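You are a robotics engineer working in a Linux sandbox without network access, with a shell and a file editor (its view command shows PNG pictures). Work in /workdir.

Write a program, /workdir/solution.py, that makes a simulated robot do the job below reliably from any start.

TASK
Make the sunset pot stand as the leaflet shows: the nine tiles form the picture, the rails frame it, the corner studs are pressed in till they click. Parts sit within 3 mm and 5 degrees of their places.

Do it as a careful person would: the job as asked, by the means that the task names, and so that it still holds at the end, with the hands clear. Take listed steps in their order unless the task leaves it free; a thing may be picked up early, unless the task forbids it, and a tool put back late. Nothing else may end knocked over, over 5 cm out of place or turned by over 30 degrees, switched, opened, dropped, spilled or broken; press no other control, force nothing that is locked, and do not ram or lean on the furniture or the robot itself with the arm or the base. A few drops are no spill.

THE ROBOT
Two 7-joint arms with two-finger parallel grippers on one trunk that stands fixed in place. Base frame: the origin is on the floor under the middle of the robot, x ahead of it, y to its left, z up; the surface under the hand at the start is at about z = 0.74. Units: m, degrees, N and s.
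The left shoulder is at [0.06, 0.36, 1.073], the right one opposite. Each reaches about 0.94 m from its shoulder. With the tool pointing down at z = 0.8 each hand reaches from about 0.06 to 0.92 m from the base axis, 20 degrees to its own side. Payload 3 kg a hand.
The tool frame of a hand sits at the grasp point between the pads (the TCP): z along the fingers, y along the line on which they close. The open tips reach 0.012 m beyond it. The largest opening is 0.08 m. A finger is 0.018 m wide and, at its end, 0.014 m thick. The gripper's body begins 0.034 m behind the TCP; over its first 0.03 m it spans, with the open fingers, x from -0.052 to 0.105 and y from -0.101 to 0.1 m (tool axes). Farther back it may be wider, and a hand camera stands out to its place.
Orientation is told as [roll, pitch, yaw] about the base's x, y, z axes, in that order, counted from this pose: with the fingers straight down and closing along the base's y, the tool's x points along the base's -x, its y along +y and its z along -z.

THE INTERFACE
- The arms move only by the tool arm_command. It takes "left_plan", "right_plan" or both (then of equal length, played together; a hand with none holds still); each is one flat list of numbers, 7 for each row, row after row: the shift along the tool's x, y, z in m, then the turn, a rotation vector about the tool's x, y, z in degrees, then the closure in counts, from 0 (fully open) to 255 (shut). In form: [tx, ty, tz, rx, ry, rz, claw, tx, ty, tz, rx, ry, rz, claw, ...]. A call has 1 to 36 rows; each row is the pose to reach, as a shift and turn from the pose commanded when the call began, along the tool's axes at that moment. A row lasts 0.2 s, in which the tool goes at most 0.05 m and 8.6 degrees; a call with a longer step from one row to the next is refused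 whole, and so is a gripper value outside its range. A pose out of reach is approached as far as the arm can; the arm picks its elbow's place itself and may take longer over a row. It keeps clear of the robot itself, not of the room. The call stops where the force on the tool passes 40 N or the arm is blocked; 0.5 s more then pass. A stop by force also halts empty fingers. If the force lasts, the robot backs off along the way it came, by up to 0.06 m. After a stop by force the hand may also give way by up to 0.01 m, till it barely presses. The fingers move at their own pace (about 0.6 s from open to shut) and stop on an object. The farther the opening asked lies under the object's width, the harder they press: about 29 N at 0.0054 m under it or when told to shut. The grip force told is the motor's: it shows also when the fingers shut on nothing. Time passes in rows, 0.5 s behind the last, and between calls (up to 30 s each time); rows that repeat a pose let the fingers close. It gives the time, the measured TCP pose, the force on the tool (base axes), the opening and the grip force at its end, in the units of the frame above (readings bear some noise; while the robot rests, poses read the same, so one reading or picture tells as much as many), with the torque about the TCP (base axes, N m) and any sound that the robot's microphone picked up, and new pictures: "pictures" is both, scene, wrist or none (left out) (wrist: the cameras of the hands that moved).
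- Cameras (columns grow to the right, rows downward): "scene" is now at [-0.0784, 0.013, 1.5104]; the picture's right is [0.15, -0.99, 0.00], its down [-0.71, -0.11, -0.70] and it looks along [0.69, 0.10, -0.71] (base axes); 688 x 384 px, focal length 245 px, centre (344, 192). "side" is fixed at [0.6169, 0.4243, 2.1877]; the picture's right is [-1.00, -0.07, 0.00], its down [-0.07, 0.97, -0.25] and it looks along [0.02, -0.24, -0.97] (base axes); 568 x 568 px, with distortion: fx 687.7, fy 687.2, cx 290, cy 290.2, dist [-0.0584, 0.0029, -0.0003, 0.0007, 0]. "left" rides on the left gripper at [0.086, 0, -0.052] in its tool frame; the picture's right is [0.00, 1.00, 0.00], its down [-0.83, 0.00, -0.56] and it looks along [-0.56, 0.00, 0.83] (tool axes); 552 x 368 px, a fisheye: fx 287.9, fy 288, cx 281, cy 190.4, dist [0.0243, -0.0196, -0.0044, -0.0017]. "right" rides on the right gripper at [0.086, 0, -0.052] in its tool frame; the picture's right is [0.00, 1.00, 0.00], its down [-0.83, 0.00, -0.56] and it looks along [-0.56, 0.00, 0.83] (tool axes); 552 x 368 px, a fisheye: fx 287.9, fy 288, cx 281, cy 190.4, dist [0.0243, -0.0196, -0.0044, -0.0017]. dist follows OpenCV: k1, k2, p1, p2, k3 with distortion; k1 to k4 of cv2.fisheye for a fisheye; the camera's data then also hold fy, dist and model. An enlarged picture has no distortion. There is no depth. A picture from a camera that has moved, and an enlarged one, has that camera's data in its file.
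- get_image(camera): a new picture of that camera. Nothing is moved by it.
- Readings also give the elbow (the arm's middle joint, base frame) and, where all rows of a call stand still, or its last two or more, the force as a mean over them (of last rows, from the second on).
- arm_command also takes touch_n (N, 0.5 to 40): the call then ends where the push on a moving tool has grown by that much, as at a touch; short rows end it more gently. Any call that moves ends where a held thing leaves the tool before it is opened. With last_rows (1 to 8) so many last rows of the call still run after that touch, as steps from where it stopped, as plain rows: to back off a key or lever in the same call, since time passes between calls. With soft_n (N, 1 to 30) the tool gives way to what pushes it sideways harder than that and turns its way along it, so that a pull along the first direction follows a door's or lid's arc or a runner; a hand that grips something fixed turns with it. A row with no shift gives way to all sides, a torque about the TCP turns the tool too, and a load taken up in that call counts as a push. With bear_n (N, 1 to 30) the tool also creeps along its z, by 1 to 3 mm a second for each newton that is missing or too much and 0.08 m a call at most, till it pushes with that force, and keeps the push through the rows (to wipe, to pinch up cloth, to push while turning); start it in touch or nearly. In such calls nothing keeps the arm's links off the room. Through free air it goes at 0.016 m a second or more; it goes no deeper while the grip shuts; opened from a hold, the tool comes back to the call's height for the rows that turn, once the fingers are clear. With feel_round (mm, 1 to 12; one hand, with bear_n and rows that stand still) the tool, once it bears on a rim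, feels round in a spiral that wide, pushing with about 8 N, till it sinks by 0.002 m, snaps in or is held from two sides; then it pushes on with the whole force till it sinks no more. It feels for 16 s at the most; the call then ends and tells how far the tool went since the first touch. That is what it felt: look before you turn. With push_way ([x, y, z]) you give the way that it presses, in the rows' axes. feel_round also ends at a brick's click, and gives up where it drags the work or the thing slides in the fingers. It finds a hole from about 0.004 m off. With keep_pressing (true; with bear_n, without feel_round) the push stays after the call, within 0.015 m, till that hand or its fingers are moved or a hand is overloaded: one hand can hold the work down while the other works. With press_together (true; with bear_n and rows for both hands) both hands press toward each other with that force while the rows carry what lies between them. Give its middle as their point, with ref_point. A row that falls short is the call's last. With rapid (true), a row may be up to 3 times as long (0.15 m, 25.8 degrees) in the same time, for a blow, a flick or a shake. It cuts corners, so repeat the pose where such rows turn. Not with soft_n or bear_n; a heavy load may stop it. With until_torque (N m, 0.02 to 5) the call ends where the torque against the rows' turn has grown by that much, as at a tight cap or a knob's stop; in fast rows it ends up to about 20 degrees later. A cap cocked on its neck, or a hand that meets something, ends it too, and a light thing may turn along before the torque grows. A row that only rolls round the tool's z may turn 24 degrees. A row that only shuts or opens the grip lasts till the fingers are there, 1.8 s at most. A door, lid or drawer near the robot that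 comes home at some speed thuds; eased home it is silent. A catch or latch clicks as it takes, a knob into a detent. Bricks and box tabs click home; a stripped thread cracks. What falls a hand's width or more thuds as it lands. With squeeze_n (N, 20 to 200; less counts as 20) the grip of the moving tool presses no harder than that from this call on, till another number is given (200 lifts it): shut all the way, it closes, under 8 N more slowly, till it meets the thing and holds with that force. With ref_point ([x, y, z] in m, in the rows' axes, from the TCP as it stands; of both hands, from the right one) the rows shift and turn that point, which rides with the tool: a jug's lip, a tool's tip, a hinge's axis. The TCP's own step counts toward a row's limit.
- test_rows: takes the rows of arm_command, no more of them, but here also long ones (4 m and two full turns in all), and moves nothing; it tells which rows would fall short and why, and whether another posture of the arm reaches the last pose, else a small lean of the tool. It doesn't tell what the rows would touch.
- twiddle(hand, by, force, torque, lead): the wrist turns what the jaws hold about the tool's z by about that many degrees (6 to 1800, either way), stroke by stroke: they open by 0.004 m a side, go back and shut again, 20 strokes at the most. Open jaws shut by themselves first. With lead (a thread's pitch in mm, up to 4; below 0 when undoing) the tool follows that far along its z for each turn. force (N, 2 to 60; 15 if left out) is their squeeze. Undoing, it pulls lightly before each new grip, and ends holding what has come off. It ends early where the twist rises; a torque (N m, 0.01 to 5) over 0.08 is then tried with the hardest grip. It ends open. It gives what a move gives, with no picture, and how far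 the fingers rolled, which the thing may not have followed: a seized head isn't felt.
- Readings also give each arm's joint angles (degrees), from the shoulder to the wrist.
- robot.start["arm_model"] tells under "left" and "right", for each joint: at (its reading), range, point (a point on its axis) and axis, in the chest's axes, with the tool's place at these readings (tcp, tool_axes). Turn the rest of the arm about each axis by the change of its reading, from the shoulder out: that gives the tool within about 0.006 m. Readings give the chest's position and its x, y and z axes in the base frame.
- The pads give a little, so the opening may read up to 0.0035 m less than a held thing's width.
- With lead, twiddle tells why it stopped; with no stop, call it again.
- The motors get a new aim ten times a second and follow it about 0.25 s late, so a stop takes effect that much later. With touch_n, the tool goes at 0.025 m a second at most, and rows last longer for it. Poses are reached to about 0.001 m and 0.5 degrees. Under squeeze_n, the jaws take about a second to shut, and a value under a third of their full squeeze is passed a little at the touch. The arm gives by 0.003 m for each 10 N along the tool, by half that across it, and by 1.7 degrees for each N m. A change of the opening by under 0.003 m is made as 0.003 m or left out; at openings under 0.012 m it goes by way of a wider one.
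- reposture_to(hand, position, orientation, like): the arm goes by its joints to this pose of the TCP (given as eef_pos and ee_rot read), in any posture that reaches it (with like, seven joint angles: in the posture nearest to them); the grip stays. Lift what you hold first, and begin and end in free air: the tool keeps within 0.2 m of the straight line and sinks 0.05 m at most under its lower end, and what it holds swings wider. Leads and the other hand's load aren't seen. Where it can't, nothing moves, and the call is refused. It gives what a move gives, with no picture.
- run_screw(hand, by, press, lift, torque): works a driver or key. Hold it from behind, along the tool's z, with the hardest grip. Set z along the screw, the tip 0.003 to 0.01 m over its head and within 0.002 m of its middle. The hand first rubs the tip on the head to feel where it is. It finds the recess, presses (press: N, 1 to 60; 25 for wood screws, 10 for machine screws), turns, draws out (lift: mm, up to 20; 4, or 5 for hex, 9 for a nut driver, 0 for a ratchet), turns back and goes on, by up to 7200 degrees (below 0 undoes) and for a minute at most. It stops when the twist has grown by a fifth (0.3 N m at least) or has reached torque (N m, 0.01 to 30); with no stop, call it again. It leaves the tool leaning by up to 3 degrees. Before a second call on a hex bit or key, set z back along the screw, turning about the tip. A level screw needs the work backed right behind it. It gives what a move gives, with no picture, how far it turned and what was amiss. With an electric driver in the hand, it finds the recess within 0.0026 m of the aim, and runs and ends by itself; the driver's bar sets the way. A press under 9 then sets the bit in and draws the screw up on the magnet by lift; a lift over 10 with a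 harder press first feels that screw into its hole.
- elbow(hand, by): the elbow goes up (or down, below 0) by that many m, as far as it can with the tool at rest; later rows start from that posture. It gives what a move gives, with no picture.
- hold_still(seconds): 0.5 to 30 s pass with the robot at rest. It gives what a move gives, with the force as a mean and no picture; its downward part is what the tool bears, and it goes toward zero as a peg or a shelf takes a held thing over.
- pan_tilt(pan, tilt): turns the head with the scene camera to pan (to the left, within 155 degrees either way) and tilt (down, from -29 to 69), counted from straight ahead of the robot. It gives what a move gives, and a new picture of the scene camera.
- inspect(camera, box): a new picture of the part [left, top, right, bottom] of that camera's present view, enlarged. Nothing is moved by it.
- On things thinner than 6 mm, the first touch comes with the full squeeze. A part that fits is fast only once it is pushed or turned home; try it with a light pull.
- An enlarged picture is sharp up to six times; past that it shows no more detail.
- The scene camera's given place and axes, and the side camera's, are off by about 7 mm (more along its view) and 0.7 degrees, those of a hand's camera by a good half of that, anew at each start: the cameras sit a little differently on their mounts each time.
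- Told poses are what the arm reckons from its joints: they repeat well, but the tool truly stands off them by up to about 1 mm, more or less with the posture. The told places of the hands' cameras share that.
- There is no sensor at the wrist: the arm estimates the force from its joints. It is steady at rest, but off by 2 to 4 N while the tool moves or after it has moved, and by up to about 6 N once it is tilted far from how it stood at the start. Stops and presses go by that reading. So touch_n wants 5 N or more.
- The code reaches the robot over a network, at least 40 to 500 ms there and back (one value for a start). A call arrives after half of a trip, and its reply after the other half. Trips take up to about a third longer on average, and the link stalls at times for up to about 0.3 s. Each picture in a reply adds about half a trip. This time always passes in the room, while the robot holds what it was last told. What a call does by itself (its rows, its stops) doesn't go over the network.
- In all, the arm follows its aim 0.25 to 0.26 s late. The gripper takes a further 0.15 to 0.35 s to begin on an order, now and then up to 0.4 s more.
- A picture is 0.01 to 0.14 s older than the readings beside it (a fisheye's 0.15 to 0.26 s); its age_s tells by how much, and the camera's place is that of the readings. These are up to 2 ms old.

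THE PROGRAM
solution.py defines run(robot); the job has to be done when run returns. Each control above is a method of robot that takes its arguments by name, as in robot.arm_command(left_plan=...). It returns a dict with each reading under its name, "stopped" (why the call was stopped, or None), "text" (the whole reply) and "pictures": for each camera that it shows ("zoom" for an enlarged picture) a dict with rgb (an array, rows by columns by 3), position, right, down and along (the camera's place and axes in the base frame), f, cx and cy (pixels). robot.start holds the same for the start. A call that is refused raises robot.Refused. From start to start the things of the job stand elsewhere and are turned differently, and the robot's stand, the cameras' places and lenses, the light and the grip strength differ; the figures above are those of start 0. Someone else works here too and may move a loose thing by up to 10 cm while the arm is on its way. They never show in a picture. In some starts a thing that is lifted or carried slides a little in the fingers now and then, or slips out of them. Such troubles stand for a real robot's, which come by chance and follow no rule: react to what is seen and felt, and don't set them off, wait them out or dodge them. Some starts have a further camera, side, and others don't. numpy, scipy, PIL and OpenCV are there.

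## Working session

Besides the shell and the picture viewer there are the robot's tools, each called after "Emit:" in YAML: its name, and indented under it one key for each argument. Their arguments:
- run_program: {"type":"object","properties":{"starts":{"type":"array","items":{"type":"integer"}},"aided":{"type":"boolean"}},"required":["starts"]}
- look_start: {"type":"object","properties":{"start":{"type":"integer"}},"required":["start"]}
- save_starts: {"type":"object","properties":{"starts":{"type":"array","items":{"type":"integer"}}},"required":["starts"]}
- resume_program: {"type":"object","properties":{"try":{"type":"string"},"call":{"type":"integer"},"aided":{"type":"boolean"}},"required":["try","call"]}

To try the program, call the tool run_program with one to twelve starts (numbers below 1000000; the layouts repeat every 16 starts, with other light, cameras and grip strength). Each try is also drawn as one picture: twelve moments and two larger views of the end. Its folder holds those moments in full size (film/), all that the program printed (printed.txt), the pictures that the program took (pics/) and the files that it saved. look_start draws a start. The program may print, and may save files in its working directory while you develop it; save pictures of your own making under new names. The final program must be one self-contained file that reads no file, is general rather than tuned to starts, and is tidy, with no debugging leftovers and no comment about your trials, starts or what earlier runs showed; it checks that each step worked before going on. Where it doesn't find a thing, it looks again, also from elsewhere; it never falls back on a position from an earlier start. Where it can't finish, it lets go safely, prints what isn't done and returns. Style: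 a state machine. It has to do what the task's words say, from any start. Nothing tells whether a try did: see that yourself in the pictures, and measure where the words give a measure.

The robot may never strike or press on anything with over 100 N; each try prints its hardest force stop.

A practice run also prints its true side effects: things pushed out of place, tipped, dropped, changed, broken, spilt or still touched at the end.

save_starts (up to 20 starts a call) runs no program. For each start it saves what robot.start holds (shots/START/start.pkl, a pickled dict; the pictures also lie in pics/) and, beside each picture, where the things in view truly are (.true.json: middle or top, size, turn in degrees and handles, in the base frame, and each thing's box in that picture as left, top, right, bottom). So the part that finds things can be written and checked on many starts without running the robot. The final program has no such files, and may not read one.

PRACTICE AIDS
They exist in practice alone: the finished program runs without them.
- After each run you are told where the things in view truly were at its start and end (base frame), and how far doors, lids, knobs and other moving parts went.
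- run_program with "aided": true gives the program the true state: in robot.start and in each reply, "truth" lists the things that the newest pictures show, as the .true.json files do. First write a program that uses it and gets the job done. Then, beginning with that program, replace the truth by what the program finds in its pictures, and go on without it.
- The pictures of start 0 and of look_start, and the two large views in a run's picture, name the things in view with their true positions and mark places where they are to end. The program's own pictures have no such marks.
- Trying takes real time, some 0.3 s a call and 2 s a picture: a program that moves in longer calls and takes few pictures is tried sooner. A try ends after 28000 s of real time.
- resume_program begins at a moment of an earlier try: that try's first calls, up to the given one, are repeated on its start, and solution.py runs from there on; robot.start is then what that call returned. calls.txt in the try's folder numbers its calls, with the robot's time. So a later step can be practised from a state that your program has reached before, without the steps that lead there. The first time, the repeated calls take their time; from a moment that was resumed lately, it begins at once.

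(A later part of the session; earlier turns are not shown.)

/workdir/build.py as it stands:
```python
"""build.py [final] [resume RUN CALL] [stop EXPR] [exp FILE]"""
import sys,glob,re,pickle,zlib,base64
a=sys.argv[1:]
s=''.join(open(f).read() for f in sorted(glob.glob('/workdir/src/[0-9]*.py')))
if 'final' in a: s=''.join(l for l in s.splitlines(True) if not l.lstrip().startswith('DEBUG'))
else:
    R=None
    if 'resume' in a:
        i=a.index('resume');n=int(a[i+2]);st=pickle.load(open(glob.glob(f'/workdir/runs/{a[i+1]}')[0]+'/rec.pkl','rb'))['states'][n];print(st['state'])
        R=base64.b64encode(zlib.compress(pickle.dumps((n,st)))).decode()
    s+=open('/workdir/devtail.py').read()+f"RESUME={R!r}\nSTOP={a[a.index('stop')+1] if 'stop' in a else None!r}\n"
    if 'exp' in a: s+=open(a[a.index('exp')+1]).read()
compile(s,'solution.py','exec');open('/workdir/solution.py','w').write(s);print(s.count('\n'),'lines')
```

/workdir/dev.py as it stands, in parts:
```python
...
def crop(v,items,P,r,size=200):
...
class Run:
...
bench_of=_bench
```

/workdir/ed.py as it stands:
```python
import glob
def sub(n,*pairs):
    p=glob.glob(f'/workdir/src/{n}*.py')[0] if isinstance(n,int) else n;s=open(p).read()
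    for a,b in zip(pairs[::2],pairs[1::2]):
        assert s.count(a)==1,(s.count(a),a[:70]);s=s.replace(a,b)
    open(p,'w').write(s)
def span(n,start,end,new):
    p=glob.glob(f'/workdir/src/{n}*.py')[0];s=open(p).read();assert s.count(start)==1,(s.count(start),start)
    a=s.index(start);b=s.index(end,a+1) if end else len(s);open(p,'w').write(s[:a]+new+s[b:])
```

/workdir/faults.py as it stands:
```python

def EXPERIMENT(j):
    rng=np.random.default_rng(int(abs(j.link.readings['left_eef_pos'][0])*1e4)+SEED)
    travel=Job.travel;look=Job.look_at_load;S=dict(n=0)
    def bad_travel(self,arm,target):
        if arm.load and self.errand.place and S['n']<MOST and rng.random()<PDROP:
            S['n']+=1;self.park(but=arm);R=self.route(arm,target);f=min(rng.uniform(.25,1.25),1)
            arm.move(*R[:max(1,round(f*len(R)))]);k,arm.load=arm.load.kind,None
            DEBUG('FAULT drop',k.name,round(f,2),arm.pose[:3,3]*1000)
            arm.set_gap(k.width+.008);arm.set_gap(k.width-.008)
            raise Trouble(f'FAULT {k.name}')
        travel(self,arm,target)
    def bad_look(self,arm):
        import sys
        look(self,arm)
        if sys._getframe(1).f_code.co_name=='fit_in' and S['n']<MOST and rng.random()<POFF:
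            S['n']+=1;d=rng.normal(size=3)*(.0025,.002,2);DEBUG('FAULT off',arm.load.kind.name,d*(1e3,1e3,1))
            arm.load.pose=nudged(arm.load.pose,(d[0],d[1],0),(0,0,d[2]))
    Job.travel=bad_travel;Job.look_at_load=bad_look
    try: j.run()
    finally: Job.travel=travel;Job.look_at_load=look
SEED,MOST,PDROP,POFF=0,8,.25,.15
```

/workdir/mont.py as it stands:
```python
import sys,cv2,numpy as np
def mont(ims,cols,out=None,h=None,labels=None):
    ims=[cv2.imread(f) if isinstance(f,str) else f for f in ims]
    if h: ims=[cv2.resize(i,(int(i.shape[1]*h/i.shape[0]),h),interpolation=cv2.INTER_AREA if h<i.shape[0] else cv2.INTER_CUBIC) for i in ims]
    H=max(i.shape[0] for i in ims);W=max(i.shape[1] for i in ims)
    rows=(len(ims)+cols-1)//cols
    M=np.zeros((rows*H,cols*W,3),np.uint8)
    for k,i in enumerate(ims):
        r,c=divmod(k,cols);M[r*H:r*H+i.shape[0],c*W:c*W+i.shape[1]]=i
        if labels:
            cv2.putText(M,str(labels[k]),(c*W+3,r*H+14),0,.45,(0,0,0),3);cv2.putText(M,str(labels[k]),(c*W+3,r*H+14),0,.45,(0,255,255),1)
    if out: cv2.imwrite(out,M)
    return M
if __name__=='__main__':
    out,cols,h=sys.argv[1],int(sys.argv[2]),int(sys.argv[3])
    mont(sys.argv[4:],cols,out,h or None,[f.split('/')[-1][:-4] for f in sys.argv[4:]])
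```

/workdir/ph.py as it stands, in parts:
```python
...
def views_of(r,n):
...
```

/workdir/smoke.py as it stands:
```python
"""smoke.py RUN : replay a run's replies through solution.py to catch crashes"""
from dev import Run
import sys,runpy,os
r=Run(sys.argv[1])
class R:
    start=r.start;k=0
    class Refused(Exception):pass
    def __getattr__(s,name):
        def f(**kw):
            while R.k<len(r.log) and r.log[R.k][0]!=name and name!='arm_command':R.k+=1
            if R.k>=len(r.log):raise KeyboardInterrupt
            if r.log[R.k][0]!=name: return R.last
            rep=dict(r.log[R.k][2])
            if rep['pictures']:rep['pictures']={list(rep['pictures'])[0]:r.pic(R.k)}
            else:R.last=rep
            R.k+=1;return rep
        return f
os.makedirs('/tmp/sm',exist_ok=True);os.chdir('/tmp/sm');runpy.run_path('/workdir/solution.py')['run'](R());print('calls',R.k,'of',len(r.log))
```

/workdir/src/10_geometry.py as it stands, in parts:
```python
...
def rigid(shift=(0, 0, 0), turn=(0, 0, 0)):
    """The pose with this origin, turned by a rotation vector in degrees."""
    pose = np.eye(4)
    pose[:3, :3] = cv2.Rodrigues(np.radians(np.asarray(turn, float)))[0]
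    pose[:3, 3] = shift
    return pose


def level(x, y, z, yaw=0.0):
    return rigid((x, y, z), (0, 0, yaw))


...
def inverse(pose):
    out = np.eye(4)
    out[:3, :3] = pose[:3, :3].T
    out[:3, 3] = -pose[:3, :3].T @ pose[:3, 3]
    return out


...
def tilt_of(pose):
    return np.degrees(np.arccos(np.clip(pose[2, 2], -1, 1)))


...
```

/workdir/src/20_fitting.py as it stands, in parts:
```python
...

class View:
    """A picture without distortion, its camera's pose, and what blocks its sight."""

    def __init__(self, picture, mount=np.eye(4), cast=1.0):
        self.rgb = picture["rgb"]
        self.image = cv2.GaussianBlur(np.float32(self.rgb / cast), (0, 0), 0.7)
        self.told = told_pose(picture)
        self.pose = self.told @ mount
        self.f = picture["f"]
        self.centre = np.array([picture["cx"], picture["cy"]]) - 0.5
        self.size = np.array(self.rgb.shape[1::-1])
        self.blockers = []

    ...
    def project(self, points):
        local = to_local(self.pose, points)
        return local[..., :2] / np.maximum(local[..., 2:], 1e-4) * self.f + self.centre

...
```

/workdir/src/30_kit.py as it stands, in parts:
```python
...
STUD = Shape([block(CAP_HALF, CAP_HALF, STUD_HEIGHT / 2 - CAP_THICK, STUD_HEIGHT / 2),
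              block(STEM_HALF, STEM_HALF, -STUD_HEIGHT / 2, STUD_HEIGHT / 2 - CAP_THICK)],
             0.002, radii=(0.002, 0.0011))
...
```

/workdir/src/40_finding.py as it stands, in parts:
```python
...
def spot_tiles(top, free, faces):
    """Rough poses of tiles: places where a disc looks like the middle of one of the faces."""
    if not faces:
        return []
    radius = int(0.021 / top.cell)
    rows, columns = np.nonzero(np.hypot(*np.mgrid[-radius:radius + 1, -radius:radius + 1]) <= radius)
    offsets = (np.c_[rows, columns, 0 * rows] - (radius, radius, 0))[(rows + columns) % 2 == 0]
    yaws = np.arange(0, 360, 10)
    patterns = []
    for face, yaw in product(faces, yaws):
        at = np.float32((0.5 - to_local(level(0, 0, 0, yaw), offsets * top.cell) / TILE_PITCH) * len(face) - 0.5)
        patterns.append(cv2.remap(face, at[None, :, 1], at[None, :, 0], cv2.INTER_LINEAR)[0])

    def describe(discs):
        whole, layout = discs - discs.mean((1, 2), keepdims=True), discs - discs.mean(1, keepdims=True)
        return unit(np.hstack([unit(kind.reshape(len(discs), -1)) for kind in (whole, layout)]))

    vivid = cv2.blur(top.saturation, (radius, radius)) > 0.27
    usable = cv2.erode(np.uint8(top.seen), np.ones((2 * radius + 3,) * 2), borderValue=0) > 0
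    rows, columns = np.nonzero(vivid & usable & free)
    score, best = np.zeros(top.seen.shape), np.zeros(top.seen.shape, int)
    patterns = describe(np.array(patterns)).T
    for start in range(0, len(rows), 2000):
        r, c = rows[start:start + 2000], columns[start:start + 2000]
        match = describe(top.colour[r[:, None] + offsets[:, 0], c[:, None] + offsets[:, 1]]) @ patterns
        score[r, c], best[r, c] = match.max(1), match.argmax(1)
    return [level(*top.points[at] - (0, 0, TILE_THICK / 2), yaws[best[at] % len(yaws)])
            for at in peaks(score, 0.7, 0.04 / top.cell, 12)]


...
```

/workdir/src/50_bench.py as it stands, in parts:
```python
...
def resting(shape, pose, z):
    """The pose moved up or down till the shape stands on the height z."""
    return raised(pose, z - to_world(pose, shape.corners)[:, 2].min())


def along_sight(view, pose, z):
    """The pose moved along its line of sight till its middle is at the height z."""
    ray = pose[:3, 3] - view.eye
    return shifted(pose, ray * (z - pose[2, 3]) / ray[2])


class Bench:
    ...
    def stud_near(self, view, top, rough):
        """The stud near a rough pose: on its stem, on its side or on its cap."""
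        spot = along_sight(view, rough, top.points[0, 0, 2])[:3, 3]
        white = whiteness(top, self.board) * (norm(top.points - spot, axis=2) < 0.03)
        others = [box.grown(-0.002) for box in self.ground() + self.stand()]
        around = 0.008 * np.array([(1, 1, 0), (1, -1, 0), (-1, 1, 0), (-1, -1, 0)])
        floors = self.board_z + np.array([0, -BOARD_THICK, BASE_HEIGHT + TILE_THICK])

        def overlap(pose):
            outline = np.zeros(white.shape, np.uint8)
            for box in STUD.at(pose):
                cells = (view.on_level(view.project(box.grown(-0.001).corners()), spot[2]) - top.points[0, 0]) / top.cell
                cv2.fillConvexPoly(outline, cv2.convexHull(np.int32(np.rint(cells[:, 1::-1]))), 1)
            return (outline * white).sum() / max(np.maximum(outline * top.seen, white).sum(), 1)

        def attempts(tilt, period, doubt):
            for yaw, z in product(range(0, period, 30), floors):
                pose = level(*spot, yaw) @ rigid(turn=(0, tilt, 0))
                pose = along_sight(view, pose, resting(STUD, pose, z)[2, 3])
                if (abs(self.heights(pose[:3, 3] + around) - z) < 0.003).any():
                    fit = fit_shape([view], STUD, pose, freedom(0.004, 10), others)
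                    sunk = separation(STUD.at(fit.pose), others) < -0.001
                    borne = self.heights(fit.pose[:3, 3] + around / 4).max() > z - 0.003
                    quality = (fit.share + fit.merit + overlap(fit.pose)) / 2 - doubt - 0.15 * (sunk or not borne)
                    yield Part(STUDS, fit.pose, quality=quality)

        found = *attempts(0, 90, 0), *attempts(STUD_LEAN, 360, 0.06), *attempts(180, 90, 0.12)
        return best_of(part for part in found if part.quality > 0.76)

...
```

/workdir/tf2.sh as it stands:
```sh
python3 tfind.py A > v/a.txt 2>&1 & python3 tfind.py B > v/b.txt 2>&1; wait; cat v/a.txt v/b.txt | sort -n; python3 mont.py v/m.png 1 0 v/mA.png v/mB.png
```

```bash
cd /workdir && python3 - <<'E'
from ed import *
sub(20,'''        self.image = cv2.GaussianBlur(np.float32(self.rgb / cast), (0, 0), 0.7)
''','''        self.image = cv2.GaussianBlur(without_cast(self.rgb, cast), (0, 0), 0.7)
''','''class View:
''','''def without_cast(rgb, cast):
    """The colours with a camera's tint taken out. A channel that is burnt out counts as the brightest."""
    image, burnt = rgb / cast, np.clip((rgb - 244.0) / 8, 0, 1)
    return np.float32(image + burnt * (image.max(2, keepdims=True) - image))


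class View:
''')
sub(40,"vivid = cv2.blur(top.saturation, (radius, radius)) > 0.27","vivid = cv2.blur(np.float32(top.saturation > 0.3), (2 * radius, 2 * radius)) > 0.2")
sub(50,'''                pose = level(*spot, yaw) @ rigid(turn=(0, tilt, 0))
                pose = along_sight(view, pose, resting(STUD, pose, z)[2, 3])
''','''                pose = level(*spot, yaw) @ rigid(turn=(0, tilt, 0))
                pose = along_sight(view, pose, (resting(STUD, pose, z) @ whitest)[2, 3]) @ inverse(whitest)
''','''        floors = self.board_z''','''        whitest = rigid((0, 0, 0.006))
        floors = self.board_z''')
E
bash tf2.sh | cut -c1-150
```

```text
0 [9, 4, 4] [1.53, 0.71, 0.97] [-0.22 -0.46] 0.63 2.1mm 19s [0.92]
1 [9, 4, 3] [1.57, 0.72, 1.05] [-0.22 -0.46] 0.62 1.3mm 18s ['corner stud[0.552, -0.1] e110 y-39 t-72', 0.88]
2 [9, 4, 4] [1.55, 0.72, 0.85] [-0.22 -0.46] 0.63 1.1mm 22s [0.92]
20 [9, 4, 4] [1.64, 0.68, 0.99] [-0.22 -0.46] 0.62 0.7mm 18s [0.94]
21 [9, 4, 4] [1.59, 0.77, 0.98] [-0.22 -0.45] 0.63 0.5mm 19s [0.93]
22 [9, 4, 4] [1.6, 0.7, 0.98] [-0.22 -0.45] 0.62 0.4mm 19s [0.9]
23 [9, 4, 4] [1.6, 0.6, 1.03] [-0.22 -0.46] 0.62 0.8mm 17s ['shore tile[0.814, 0.518] e2 y4 t-2', 0.86]
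24 [9, 4, 4] [1.48, 0.66, 0.97] [-0.22 -0.46] 0.63 1.3mm 20s [0.85]
25 [9, 4, 4] [1.59, 0.65, 1.0] [-0.22 -0.45] 0.62 1.1mm 19s [0.92]
27 [9, 4, 4] [1.55, 0.59, 0.92] [-0.22 -0.46] 0.63 0.6mm 20s [0.88]
28 [9, 4, 4] [1.58, 0.61, 0.87] [-0.22 -0.46] 0.63 0.5mm 20s [0.92]
29 [9, 4, 4] [1.63, 0.71, 1.01] [-0.22 -0.46] 0.62 0.5mm 18s [0.92]
30 [9, 4, 4] [1.53, 0.6, 0.96] [-0.22 -0.46] 0.62 1.9mm 19s [0.92]
31 [9, 4, 4] [1.61, 0.73, 0.97] [-0.22 -0.46] 0.62 1.1mm 18s [0.89]
33 [9, 4, 4] [1.45, 0.66, 1.04] [-0.22 -0.46] 0.63 1.1mm 16s [0.88]
34 [9, 4, 4] [1.57, 0.73, 0.91] [-0.22 -0.45] 0.63 1.1mm 19s [0.93]
35 [9, 4, 4] [1.54, 0.71, 0.92] [-0.22 -0.46] 0.63 0.7mm 20s [0.9]
36 [9, 4, 4] [1.58, 0.66, 0.92] [-0.22 -0.46] 0.62 2.3mm 17s ['sail tile[0.655, 0.528] e3 y0 t0', 0.93]
38 [9, 4, 4] [1.57, 0.68, 0.98] [-0.22 -0.46] 0.63 1.1mm 17s [0.92]
40 [9, 4, 4] [1.38, 0.63, 0.97] [-0.22 -0.45] 0.62 0.7mm 20s [0.79]
42 [9, 4, 4] [1.64, 0.74, 0.97] [-0.22 -0.46] 0.62 0.9mm 18s [0.91]
44 [9, 4, 4] [1.57, 0.61, 0.9] [-0.22 -0.46] 0.62 0.7mm 19s [0.93]
45 [9, 4, 4] [1.54, 0.68, 0.94] [-0.22 -0.48] 0.63 1.0mm 18s [0.93]
46 [9, 4, 4] [1.62, 0.67, 1.0] [-0.22 -0.46] 0.62 0.7mm 16s [0.9]
47 [9, 4, 4] [1.46, 0.69, 0.96] [-0.22 -0.46] 0.62 1.1mm 20s [0.89]
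51 [9, 4, 4] [1.55, 0.63, 1.0] [-0.22 -0.45] 0.61 0.7mm 19s [0.91]
111 [9, 4, 4] [1.47, 0.74, 0.95] [-0.22 -0.46] 0.62 1.1mm 18s [0.9]
130 [9, 4, 3] [1.56, 0.73, 0.79] [-0.23 -0.47] 0.64 1.0mm 16s ['corner stud[0.589, 0.015] e160 y21 t0', 0.87]
138 [9, 4, 4] [1.65, 0.74, 1.04] [-0.22 -0.46] 0.62 1.2mm 17s [0.93]
143 [9, 4, 4] [1.51, 0.66, 0.92] [-0.22 -0.46] 0.62 1.0mm 20s [0.83]
150 [9, 4, 4] [1.53, 0.65, 0.99] [-0.22 -0.46] 0.62 1.3mm 21s [0.9]
```

```bash
cd /workdir && python3 - <<'E'
from ed import *
sub('/workdir/faults.py',"S=dict(n=0)","S=dict(MOST)",
"if arm.load and self.errand.place and S['n']<MOST and rng.random()<PDROP:\n            S['n']+=1;","if arm.load and S[arm.load.kind.name]>0 and self.errand.place and rng.random()<PDROP:\n            S[arm.load.kind.name]-=1;",
"and S['n']<MOST and rng.random()<POFF:\n            S['n']+=1;","and S[arm.load.kind.name]>0 and rng.random()<POFF:\n            S[arm.load.kind.name]-=1;",
"SEED,MOST,PDROP,POFF=0,8,.25,.15","SEED,MOST,PDROP,POFF=0,dict(tile=0,rail=1,stud=5),.5,.25")
E
python3 build.py exp faults.py stop "sum(' recover' in l for l in open('out.txt'))>16" && python3 smoke.py 016_start34 | tail -3; grep -c Traceback /tmp/sm/out.txt
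```

```text
2351 lines
calls 106 of 458
0
```

Emit:
run_program:
  starts: [160,161,163,165,167,169]

```text
start 160: the program ran to its end; ended at 1200 s after 600 calls; force stops 0; side effects: none; picture: runs/023_start160/film.png
truly, at the start (base frame, m): gull tile middle [0.751, 0.475, 0.751], turned 60.0 degrees; cloud tile middle [0.61, 0.337, 0.755], turned 31.0 degrees; flock tile middle [0.854, 0.205, 0.755], turned -35.0 degrees; shore tile middle [0.599, 0.459, 0.753], turned 146.0 degrees; sail tile middle [0.9, 0.333, 0.755], turned -139.0 degrees; sun tile middle [0.682, 0.237, 0.755], turned 103.0 degrees; bow tile middle [0.84, 0.462, 0.752], turned -4.0 degrees; stern tile middle [0.587, 0.176, 0.755], turned 12.0 degrees; wave tile middle [0.806, 0.294, 0.755], turned -19.0 degrees; frame rail middle [0.583, -0.104, 0.758], turned 87.0 degrees; frame rail middle [0.773, -0.135, 0.758], turned 28.0 degrees; frame rail middle [0.795, -0.214, 0.758], turned 0.0 degrees; frame rail middle [0.795, -0.266, 0.758], turned 0.0 degrees; corner stud middle [0.599, -0.319, 0.763], turned 96.0 degrees; corner stud middle [0.789, -0.392, 0.751], turned 173.0 degrees; corner stud middle [0.735, -0.347, 0.763], turned 97.0 degrees
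truly, at the end (base frame, m): gull tile middle [0.842, 0.104, 0.769], turned -89.0 degrees; cloud tile middle [0.842, 0.05, 0.769], turned -90.0 degrees; flock tile middle [0.842, -0.003, 0.769], turned -90.0 degrees; shore tile middle [0.789, 0.103, 0.769], turned -89.0 degrees; sail tile middle [0.79, 0.05, 0.769], turned -90.0 degrees; sun tile middle [0.79, -0.002, 0.769], turned -90.0 degrees; bow tile middle [0.736, 0.103, 0.769], turned -90.0 degrees; stern tile middle [0.737, 0.051, 0.769], turned -90.0 degrees; wave tile middle [0.737, -0.002, 0.769], turned -90.0 degrees; frame rail middle [0.702, 0.052, 0.768], turned 90.0 degrees; frame rail middle [0.878, 0.052, 0.768], turned 90.0 degrees; frame rail middle [0.789, -0.037, 0.768], turned 0.0 degrees; frame rail middle [0.788, 0.138, 0.768], turned 0.0 degrees; corner stud middle [0.878, 0.139, 0.773], turned 179.0 degrees; corner stud middle [0.878, -0.037, 0.773], turned -178.0 degrees; corner stud middle [0.702, 0.138, 0.773], turned -180.0 degrees
The pot stand is built; its parts are seen within 1.3 mm of their places.

start 161: the program ran to its end; ended at 1174 s after 617 calls; force stops 0; side effects: none; picture: runs/023_start161/film.png
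truly, at the start (base frame, m): gull tile middle [0.876, 0.521, 0.755], turned -9.0 degrees; cloud tile middle [0.776, 0.581, 0.75], turned -119.0 degrees; flock tile middle [0.84, 0.315, 0.755], turned -88.0 degrees; shore tile middle [0.782, 0.431, 0.755], turned 172.0 degrees; sail tile middle [0.639, 0.562, 0.752], turned 74.0 degrees; sun tile middle [0.664, 0.472, 0.755], turned 80.0 degrees; bow tile middle [0.694, 0.392, 0.755], turned 102.0 degrees; stern tile middle [0.626, 0.307, 0.755], turned -104.0 degrees; wave tile middle [0.906, 0.399, 0.755], turned -1.0 degrees; frame rail middle [0.61, 0.169, 0.758], turned -91.0 degrees; frame rail middle [0.795, -0.062, 0.758], turned 0.0 degrees; frame rail middle [0.795, -0.114, 0.758], turned 0.0 degrees; frame rail middle [0.795, -0.166, 0.758], turned 0.0 degrees; corner stud middle [0.552, -0.1, 0.751], turned 174.0 degrees; corner stud middle [0.601, 0.058, 0.763], turned 117.0 degrees; corner stud middle [0.6, -0.001, 0.763], turned 45.0 degrees
truly, at the end (base frame, m): gull tile middle [0.739, 0.204, 0.769], turned -90.0 degrees; cloud tile middle [0.738, 0.152, 0.769], turned -90.0 degrees; flock tile middle [0.739, 0.098, 0.769], turned -90.0 degrees; shore tile middle [0.686, 0.204, 0.769], turned -90.0 degrees; sail tile middle [0.686, 0.151, 0.769], turned -90.0 degrees; sun tile middle [0.686, 0.098, 0.769], turned -90.0 degrees; bow tile middle [0.633, 0.204, 0.769], turned -90.0 degrees; stern tile middle [0.633, 0.151, 0.769], turned -90.0 degrees; wave tile middle [0.633, 0.099, 0.769], turned -90.0 degrees; frame rail middle [0.687, 0.239, 0.768], turned -180.0 degrees; frame rail middle [0.774, 0.151, 0.768], turned 90.0 degrees; frame rail middle [0.686, 0.063, 0.768], turned 0.0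 degrees; frame rail middle [0.598, 0.151, 0.768], turned 90.0 degrees; corner stud middle [0.598, 0.239, 0.773], turned -179.0 degrees; corner stud middle [0.686, -0.026, 0.763], turned -156.0 degrees; corner stud middle [0.667, 0.331, 0.763], turned -90.0 degrees

start 163: the program ran to its end; ended at 1184 s after 638 calls; force stops 0; side effects: none; picture: runs/023_start163/film.png
truly, at the start (base frame, m): gull tile middle [0.929, 0.398, 0.752], turned -144.0 degrees; cloud tile middle [0.592, 0.329, 0.755], turned 171.0 degrees; flock tile middle [0.698, 0.479, 0.745], turned 83.0 degrees; shore tile middle [0.62, 0.413, 0.755], turned -67.0 degrees; sail tile middle [0.783, 0.488, 0.745], turned -72.0 degrees; sun tile middle [0.692, 0.329, 0.755], turned 102.0 degrees; bow tile middle [0.633, 0.139, 0.755], turned 75.0 degrees; stern tile middle [0.617, 0.241, 0.755], turned -36.0 degrees; wave tile middle [0.873, 0.211, 0.755], turned 81.0 degrees; frame rail middle [0.795, -0.11, 0.758], turned 0.0 degrees; frame rail middle [0.795, -0.162, 0.758], turned 0.0 degrees; frame rail middle [0.756, -0.226, 0.758], turned -180.0 degrees; frame rail middle [0.795, -0.266, 0.758], turned 0.0 degrees; corner stud middle [0.704, -0.338, 0.763], turned -69.0 degrees; corner stud middle [0.62, -0.133, 0.763], turned 1.0 degrees; corner stud middle [0.608, -0.066, 0.763], turned -50.0 degrees
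truly, at the end (base frame, m): gull tile middle [0.844, 0.102, 0.769], turned -89.0 degrees; cloud tile middle [0.845, 0.049, 0.769], turned -90.0 degrees; flock tile middle [0.843, -0.004, 0.769], turned -90.0 degrees; shore tile middle [0.791, 0.102, 0.769], turned -89.0 degrees; sail tile middle [0.792, 0.049, 0.769], turned -90.0 degrees; sun tile middle [0.791, -0.003, 0.769], turned -90.0 degrees; bow tile middle [0.738, 0.102, 0.769], turned -89.0 degrees; stern tile middle [0.739, 0.049, 0.769], turned -89.0 degrees; wave tile middle [0.739, -0.003, 0.769], turned -90.0 degrees; frame rail middle [0.879, 0.05, 0.768], turned 90.0 degrees; frame rail middle [0.79, -0.039, 0.768], turned 0.0 degrees; frame rail middle [0.703, 0.049, 0.768], turned -90.0 degrees; frame rail middle [0.79, 0.137, 0.768], turned 0.0 degrees; corner stud middle [0.703, 0.137, 0.773], turned 0.0 degrees; corner stud middle [0.879, 0.137, 0.773], turned 0.0 degrees; corner stud middle [0.704, -0.039, 0.773], turned 0.0 degrees
The pot stand is built; its parts are seen within 1.0 mm of their places.

start 165: the program ran to its end; ended at 1174 s after 579 calls; force stops 0; side effects: none; picture: runs/023_start165/film.png
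truly, at the start (base frame, m): gull tile middle [0.598, 0.114, 0.755], turned -5.0 degrees; cloud tile middle [0.625, 0.0, 0.755], turned -124.0 degrees; flock tile middle [0.793, 0.094, 0.755], turned 176.0 degrees; shore tile middle [0.692, 0.329, 0.755], turned 97.0 degrees; sail tile middle [0.778, 0.412, 0.745], turned -160.0 degrees; sun tile middle [0.932, 0.225, 0.751], turned -23.0 degrees; bow tile middle [0.595, 0.212, 0.755], turned -32.0 degrees; stern tile middle [0.611, 0.362, 0.752], turned -173.0 degrees; wave tile middle [0.892, 0.368, 0.751], turned -107.0 degrees; frame rail middle [0.783, -0.2, 0.758], turned -164.0 degrees; frame rail middle [0.848, -0.428, 0.758], turned -179.0 degrees; frame rail middle [0.795, -0.314, 0.758], turned 0.0 degrees; frame rail middle [0.795, -0.366, 0.758], turned 0.0 degrees; corner stud middle [0.593, -0.283, 0.763], turned -51.0 degrees; corner stud middle [0.608, -0.373, 0.763], turned 168.0 degrees; corner stud middle [0.679, -0.387, 0.763], turned 130.0 degrees
truly, at the end (base frame, m): gull tile middle [0.739, 0.002, 0.769], turned -90.0 degrees; cloud tile middle [0.739, -0.051, 0.769], turned -90.0 degrees; flock tile middle [0.74, -0.104, 0.769], turned -90.0 degrees; shore tile middle [0.686, 0.002, 0.769], turned -90.0 degrees; sail tile middle [0.686, -0.051, 0.769], turned -90.0 degrees; sun tile middle [0.686, -0.104, 0.769], turned -90.0 degrees; bow tile middle [0.633, 0.003, 0.769], turned -90.0 degrees; stern tile middle [0.633, -0.05, 0.769], turned -90.0 degrees; wave tile middle [0.634, -0.103, 0.769], turned -90.0 degrees; frame rail middle [0.599, -0.051, 0.768], turned -90.0 degrees; frame rail middle [0.686, -0.138, 0.768], turned -180.0 degrees; frame rail middle [0.687, 0.037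, 0.768], turned 0.0 degrees; frame rail middle [0.774, -0.05, 0.768], turned -90.0 degrees; corner stud middle [0.851, -0.213, 0.761], turned 69.0 degrees; corner stud middle [0.598, -0.139, 0.773], turned 180.0 degrees; corner stud middle [0.599, 0.037, 0.773], turned 180.0 degrees

start 167: the program ran to its end; ended at 1163 s after 641 calls; force stops 0; side effects: none; picture: runs/023_start167/film.png
truly, at the start (base frame, m): gull tile middle [0.937, 0.438, 0.751], turned -20.0 degrees; cloud tile middle [0.602, 0.357, 0.755], turned -46.0 degrees; flock tile middle [0.818, 0.438, 0.755], turned -2.0 degrees; shore tile middle [0.814, 0.518, 0.751], turned 103.0 degrees; sail tile middle [0.883, 0.355, 0.755], turned 23.0 degrees; sun tile middle [0.629, 0.146, 0.755], turned -154.0 degrees; bow tile middle [0.608, 0.517, 0.751], turned 3.0 degrees; stern tile middle [0.693, 0.253, 0.755], turned -139.0 degrees; wave tile middle [0.748, 0.352, 0.755], turned 2.0 degrees; frame rail middle [0.795, -0.06, 0.758], turned 0.0 degrees; frame rail middle [0.668, -0.268, 0.758], turned -2.0 degrees; frame rail middle [0.795, -0.164, 0.758], turned 0.0 degrees; frame rail middle [0.795, -0.216, 0.758], turned 0.0 degrees; corner stud middle [0.683, -0.055, 0.763], turned -18.0 degrees; corner stud middle [0.725, -0.319, 0.753], turned -50.0 degrees; corner stud middle [0.873, -0.265, 0.763], turned 34.0 degrees
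truly, at the end (base frame, m): gull tile middle [0.843, 0.153, 0.769], turned -90.0 degrees; cloud tile middle [0.844, 0.1, 0.769], turned -90.0 degrees; flock tile middle [0.844, 0.047, 0.769], turned -90.0 degrees; shore tile middle [0.79, 0.153, 0.769], turned -90.0 degrees; sail tile middle [0.791, 0.1, 0.769], turned -90.0 degrees; sun tile middle [0.791, 0.047, 0.769], turned -91.0 degrees; bow tile middle [0.738, 0.152, 0.769], turned -90.0 degrees; stern tile middle [0.739, 0.1, 0.769], turned -89.0 degrees; wave tile middle [0.737, 0.047, 0.769], turned -90.0 degrees; frame rail middle [0.79, 0.188, 0.768], turned 0.0 degrees; frame rail middle [0.703, 0.101, 0.768], turned 90.0 degrees; frame rail middle [0.879, 0.1, 0.768], turned 90.0 degrees; frame rail middle [0.791, 0.012, 0.768], turned 0.0 degrees; corner stud middle [0.879, 0.188, 0.773], turned -1.0 degrees; corner stud middle [0.703, 0.188, 0.773], turned 0.0 degrees; corner stud middle [0.703, 0.012, 0.773], turned 0.0 degrees
The pot stand is built; its parts are seen within 1.5 mm of their places.

start 169: the program ran to its end; ended at 1003 s after 545 calls; force stops 0; side effects: none; picture: runs/023_start169/film.png
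truly, at the start (base frame, m): gull tile middle [0.823, 0.391, 0.755], turned 153.0 degrees; cloud tile middle [0.592, 0.292, 0.755], turned 165.0 degrees; flock tile middle [0.638, -0.055, 0.755], turned 61.0 degrees; shore tile middle [0.587, 0.377, 0.755], turned 93.0 degrees; sail tile middle [0.696, 0.514, 0.745], turned 98.0 degrees; sun tile middle [0.573, 0.15, 0.753], turned 102.0 degrees; bow tile middle [0.931, 0.371, 0.751], turned 58.0 degrees; stern tile middle [0.853, 0.244, 0.755], turned -152.0 degrees; wave tile middle [0.583, 0.454, 0.754], turned 75.0 degrees; frame rail middle [0.673, -0.341, 0.758], turned -9.0 degrees; frame rail middle [0.795, -0.095, 0.758], turned 13.0 degrees; frame rail middle [0.795, -0.214, 0.758], turned 0.0 degrees; frame rail middle [0.795, -0.266, 0.758], turned 0.0 degrees; corner stud middle [0.669, -0.139, 0.763], turned -122.0 degrees; corner stud middle [0.571, -0.066, 0.753], turned 174.0 degrees; corner stud middle [0.564, -0.211, 0.751], turned -169.0 degrees
truly, at the end (base frame, m): gull tile middle [0.842, 0.104, 0.769], turned -90.0 degrees; cloud tile middle [0.843, 0.05, 0.769], turned -90.0 degrees; flock tile middle [0.842, -0.003, 0.769], turned -91.0 degrees; shore tile middle [0.789, 0.104, 0.769], turned -90.0 degrees; sail tile middle [0.79, 0.051, 0.769], turned -90.0 degrees; sun tile middle [0.79, -0.002, 0.769], turned -91.0 degrees; bow tile middle [0.737, 0.103, 0.769], turned -90.0 degrees; stern tile middle [0.737, 0.05, 0.769], turned -90.0 degrees; wave tile middle [0.737, -0.002, 0.769], turned -90.0 degrees; frame rail middle [0.878, 0.05, 0.768], turned -90.0 degrees; frame rail middle [0.789, -0.037, 0.768], turned 0.0 degrees; frame rail middle [0.702, 0.05, 0.768], turned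 90.0 degrees; frame rail middle [0.789, 0.138, 0.768], turned 0.0 degrees; corner stud middle [0.878, 0.138, 0.773], turned -90.0 degrees; corner stud middle [0.702, -0.037, 0.773], turned -180.0 degrees; corner stud middle [0.878, -0.038, 0.773], turned -90.0 degrees
The pot stand is built; its parts are seen within 1.3 mm of their places.
```

```bash
cd /workdir; cat > lg2.sh <<'E'
#!/bin/bash
# brief log from call N on
awk -v n=$2 '/^\[[0-9]+\]/{c=substr($1,2)+0} c>=n' runs/$1/out.txt | grep -E '\] t=.* (sight|search|finish|find_again)|>>>|Trace|Error|FAULT|snap' | sed -E 's/ t=[0-9]+ real=[0-9]+//; s/ None at/ at/; s/ open [0-9.]+//; s/ +/ /g; s/\.[0-9]+( |\])/\1/g; s/sight //; s/ depth 0//; s/>>> In the step//' | cut -c1-120
E
chmod +x lg2.sh; ./lg2.sh 023_start161 380; echo; ./lg2.sh 023_start165 340
```

```text
[393] carry left stud at [600 -1 763] tilt 0 lean 0 cost 0 -> the far left stud
 FAULT drop stud 1 [750 212 832]
 fit_in: FAULT stud.
[408] carry left stud at [749 212 787] tilt 0 lean 0 cost 0 -> the far left stud
 FAULT drop stud 1 [750 213 832]
 fit_in: FAULT stud.
[426] carry left stud at [750 214 787] tilt 0 lean 0 cost 0 -> the far left stud
 FAULT drop stud 1 [749 214 832]
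 fit_in: FAULT stud.
[442] carry left stud at [733 213 786] tilt 72 lean 24 cost 4 -> [640 304 763]
[458] carry left stud at [640 303 763] tilt 0 lean 0 cost 0 -> the far left stud
 FAULT drop stud 0 [667 281 819]
 fit_in: FAULT stud.
[477] carry left stud at [ 598 -169 763] tilt 0 lean 0 cost 0 -> the far left stud
 FAULT drop stud 0 [680 40 822]
 fit_in: FAULT stud.
[493] carry right stud at [ 752 -206 763] tilt 0 lean 12 cost 1 -> the near left stud
[508] carry left stud at [597 240. 773] tilt 0 lean 0 cost 0 -> the far left stud
 ! 532 None snap
 press [0.7741, 0.2397, 0] [-11.0, 1.7, 28] snap
[535] carry left stud at [ 552 -100 752] tilt 72 lean 36 cost 3 -> [598 304 763]
[551] carry left stud at [598 305 763] tilt 4 lean 4 cost 0 -> the near left stud
 ! 573 None snap
 press [0.5979, 0.2385, 0] [-9.0, 2.6, 30] snap
 choose: no way is open to fit the near right stud.
 choose: no way is open to fit the near right stud.
 choose: no way is open to fit the near right stud.
 choose: no way is open to fit the near right stud.
 choose: no way is open to fit the near right stud.
 choose: no way is open to fit the near right stud.
 choose: no way is open to fit the near right stud.
 choose: no way is open to fit the near right stud.
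 choose: no way is open to fit the near right stud.
 choose: no way is open to fit the near right stud.
 choose: no way is open to fit the near right stud.

[364] carry right rail at [ 847 -427 757] tilt 0 lean 0 cost 1 -> the right rail
[392] carry left rail at [701 169 757] tilt 0 lean 0 cost 1 -> [658 106 757]
[408] carry right rail at [659 106 757] tilt 0 lean 0 cost 1 -> the far rail
[432] carry left stud at [ 598 -204 762] tilt 0 lean 0 cost 0 -> the far left stud
 ! 456 None snap
 press [0.7749, 0.0374, 0] [-10.8, 4.5, 28] snap
[459] carry right stud at [ 678 -386 762] tilt 0 lean 0 cost 0 -> the near left stud
 ! 482 None snap
 press [0.5979, 0.0381, 0] [-10.4, -9.1, 29] snap
[485] carry right stud at [ 607 -372 762] tilt 0 lean 0 cost 0 -> the near right stud
 ! 505 None snap
 press [0.5988, -0.1383, 0] [-12.1, -5.2, 29] snap
[508] carry right stud at [ 592 -282 762] tilt 0 lean 0 cost 0 -> the far right stud
 FAULT drop stud 1 [ 750 -114 830]
 fit_in: FAULT stud.
 choose: no way is open to fit the far right stud.
 choose: no way is open to fit the far right stud.
 choose: no way is open to fit the far right stud.
 choose: no way is open to fit the far right stud.
 choose: no way is open to fit the far right stud.
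 choose: no way is open to fit the far right stud.
 choose: no way is open to fit the far right stud.
 choose: no way is open to fit the far right stud.
 choose: no way is open to fit the far right stud.
 choose: no way is open to fit the far right stud.
 choose: no way is open to fit the far right stud.
 choose: no way is open to fit the far right stud.
 choose: no way is open to fit the far right stud.
 choose: no way is open to fit the far right stud.
 choose: no way is open to fit the far right stud.
```

```bash
cd /workdir && python3 - <<'E'
from ph import *
ims=[]
for name in ('023_start161','023_start165'):
    r=Run(name);n=max(k for k,s in r.states.items() if s['state']=='survey' or k<len(r.log)-3);s=r.states[n];b=bench_of(s)
    print(name,n,[((p.middle*1000).round().tolist(),round(tilt_of(p.pose)),p.pose[:3,2].round(2).tolist()) for p in b.loose])
    V=[v for k,c,v in views_of(r,n)]
    for p in b.loose:
        v=min(V[1:],key=lambda v:norm(v.project(p.middle)-v.size/2));ims+=[crop(v,[],p.middle,.04,200),crop(v,[(STUD,p.pose)],p.middle,.04,200)]
mont(ims,6,'/workdir/v/m.png')
E
for s in 160 163 167 169; do ./lg2.sh 023_start$s 300 | grep -v "press\|snap\|FAULT stud" | grep -v "carry .* tilt [0-3] .*-> the"; echo; done
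```

```text
023_start161 613 [([686.0, -26.0, 763.0], 180, [0.0, 0.0, -1.0]), ([667.0, 331.0, 763.0], 180, [0.0, 0.0, -1.0])]
023_start165 575 [([850.0, -213.0, 761.0], 72, [0.9, -0.32, 0.31])]
 fit_in: the rail left the fingers.
[386] carry right rail at [ 772 -134 757] tilt 0 lean 0 cost 3 -> [ 722 -106 757]
 FAULT drop stud 0 [ 607 -203 829]
 FAULT off stud [-5 -1 0 ]
[497] carry right stud at [ 635 -196 761] tilt 72 lean 48 cost 2 -> [702 -83 762]
 FAULT off stud [-0 0 -0]
[537] carry right stud at [ 788 -391 751] tilt 72 lean 48 cost 1 -> [ 744 -103 762]
 FAULT off stud [4 0 1]
[598] finish 
>>> The pot stand is built; its parts are seen within 1 mm of their places.

[311] carry left rail at [753 -92 757] tilt 0 lean 0 cost 3 -> [ 658 -211 757]
[354] carry right rail at [ 795 -110 757] tilt 0 lean 0 cost 3 -> [680 -85 757]
 FAULT drop stud 0 [692 7 822]
 FAULT drop stud 0 [711 43. 832]
 FAULT drop stud 0 [621. -13 829]
[494] carry right stud at [622 -31 785] tilt 72 lean 48 cost 2 -> [ 640 -166 762]
[497] carry right stud at [621 -31 785] tilt 65 lean 53 cost 2 -> the near right stud
[521] carry right stud at [ 920 -179 752] tilt 0 lean 36 cost 3 -> [ 786 -104 762]
[523] find_again 
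 find_again: the stud is not where it should be.
[530] carry right stud at [ 920 -179 752] tilt 0 lean 36 cost 4 -> [ 786 -104 762]
[533] find_again 
 find_again: the stud is not where it should be.
[540] carry right stud at [ 920 -179 752] tilt 0 lean 48 cost 5 -> [744 -83 762]
[543] carry right stud at [ 906 -177 762] tilt 3 lean 35 cost 2 -> [ 786 -104 762]
 FAULT drop stud 0 [756 -31 829. ]
[574] carry right stud at [733 -19 785] tilt 72 lean 48 cost 1 -> [ 724 -166 762]
[578] carry right stud at [733 -19 785] tilt 79 lean 43 cost 4 -> [ 619 -145 762]
 FAULT off stud [ 1 1 -0]
[636] finish 
>>> The pot stand is built; its parts are seen within 1 mm of their places.

[311] carry right rail at [795 -59 757] tilt 0 lean 0 cost 2 -> [702. -97 757]
[353] carry right rail at [ 795 -163 757] tilt 0 lean 0 cost 3 -> [723 -76 757]
 FAULT drop stud 0 [723. -83 832. ]
 FAULT drop stud 0 [664 -12. 830]
 FAULT drop stud 1 [623 38 829]
[487] carry left stud at [631 22 785] tilt 72 lean 48 cost 2 -> [ 640 -177 762]
[490] carry left stud at [630 21 786] tilt 65 lean 41 cost 1 -> [ 640 -177 762]
 FAULT drop stud 0 [624. 37 832]
[524] carry right stud at [635 64 785] tilt 72 lean 24 cost 4 -> [599 255 762]
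 FAULT drop stud 1 [623 37 829]
[581] carry left stud at [561 -66 751] tilt 72 lean 36 cost 4 -> [661 -33 762]
[639] finish 
>>> The pot stand is built; its parts are seen within 1 mm of their places.

[480] carry left stud at [ 563 -210 751] tilt 72 lean 48 cost 2 -> [703 -83 762]
[543] finish 
>>> The pot stand is built; its parts are seen within 1 mm of their places.
```

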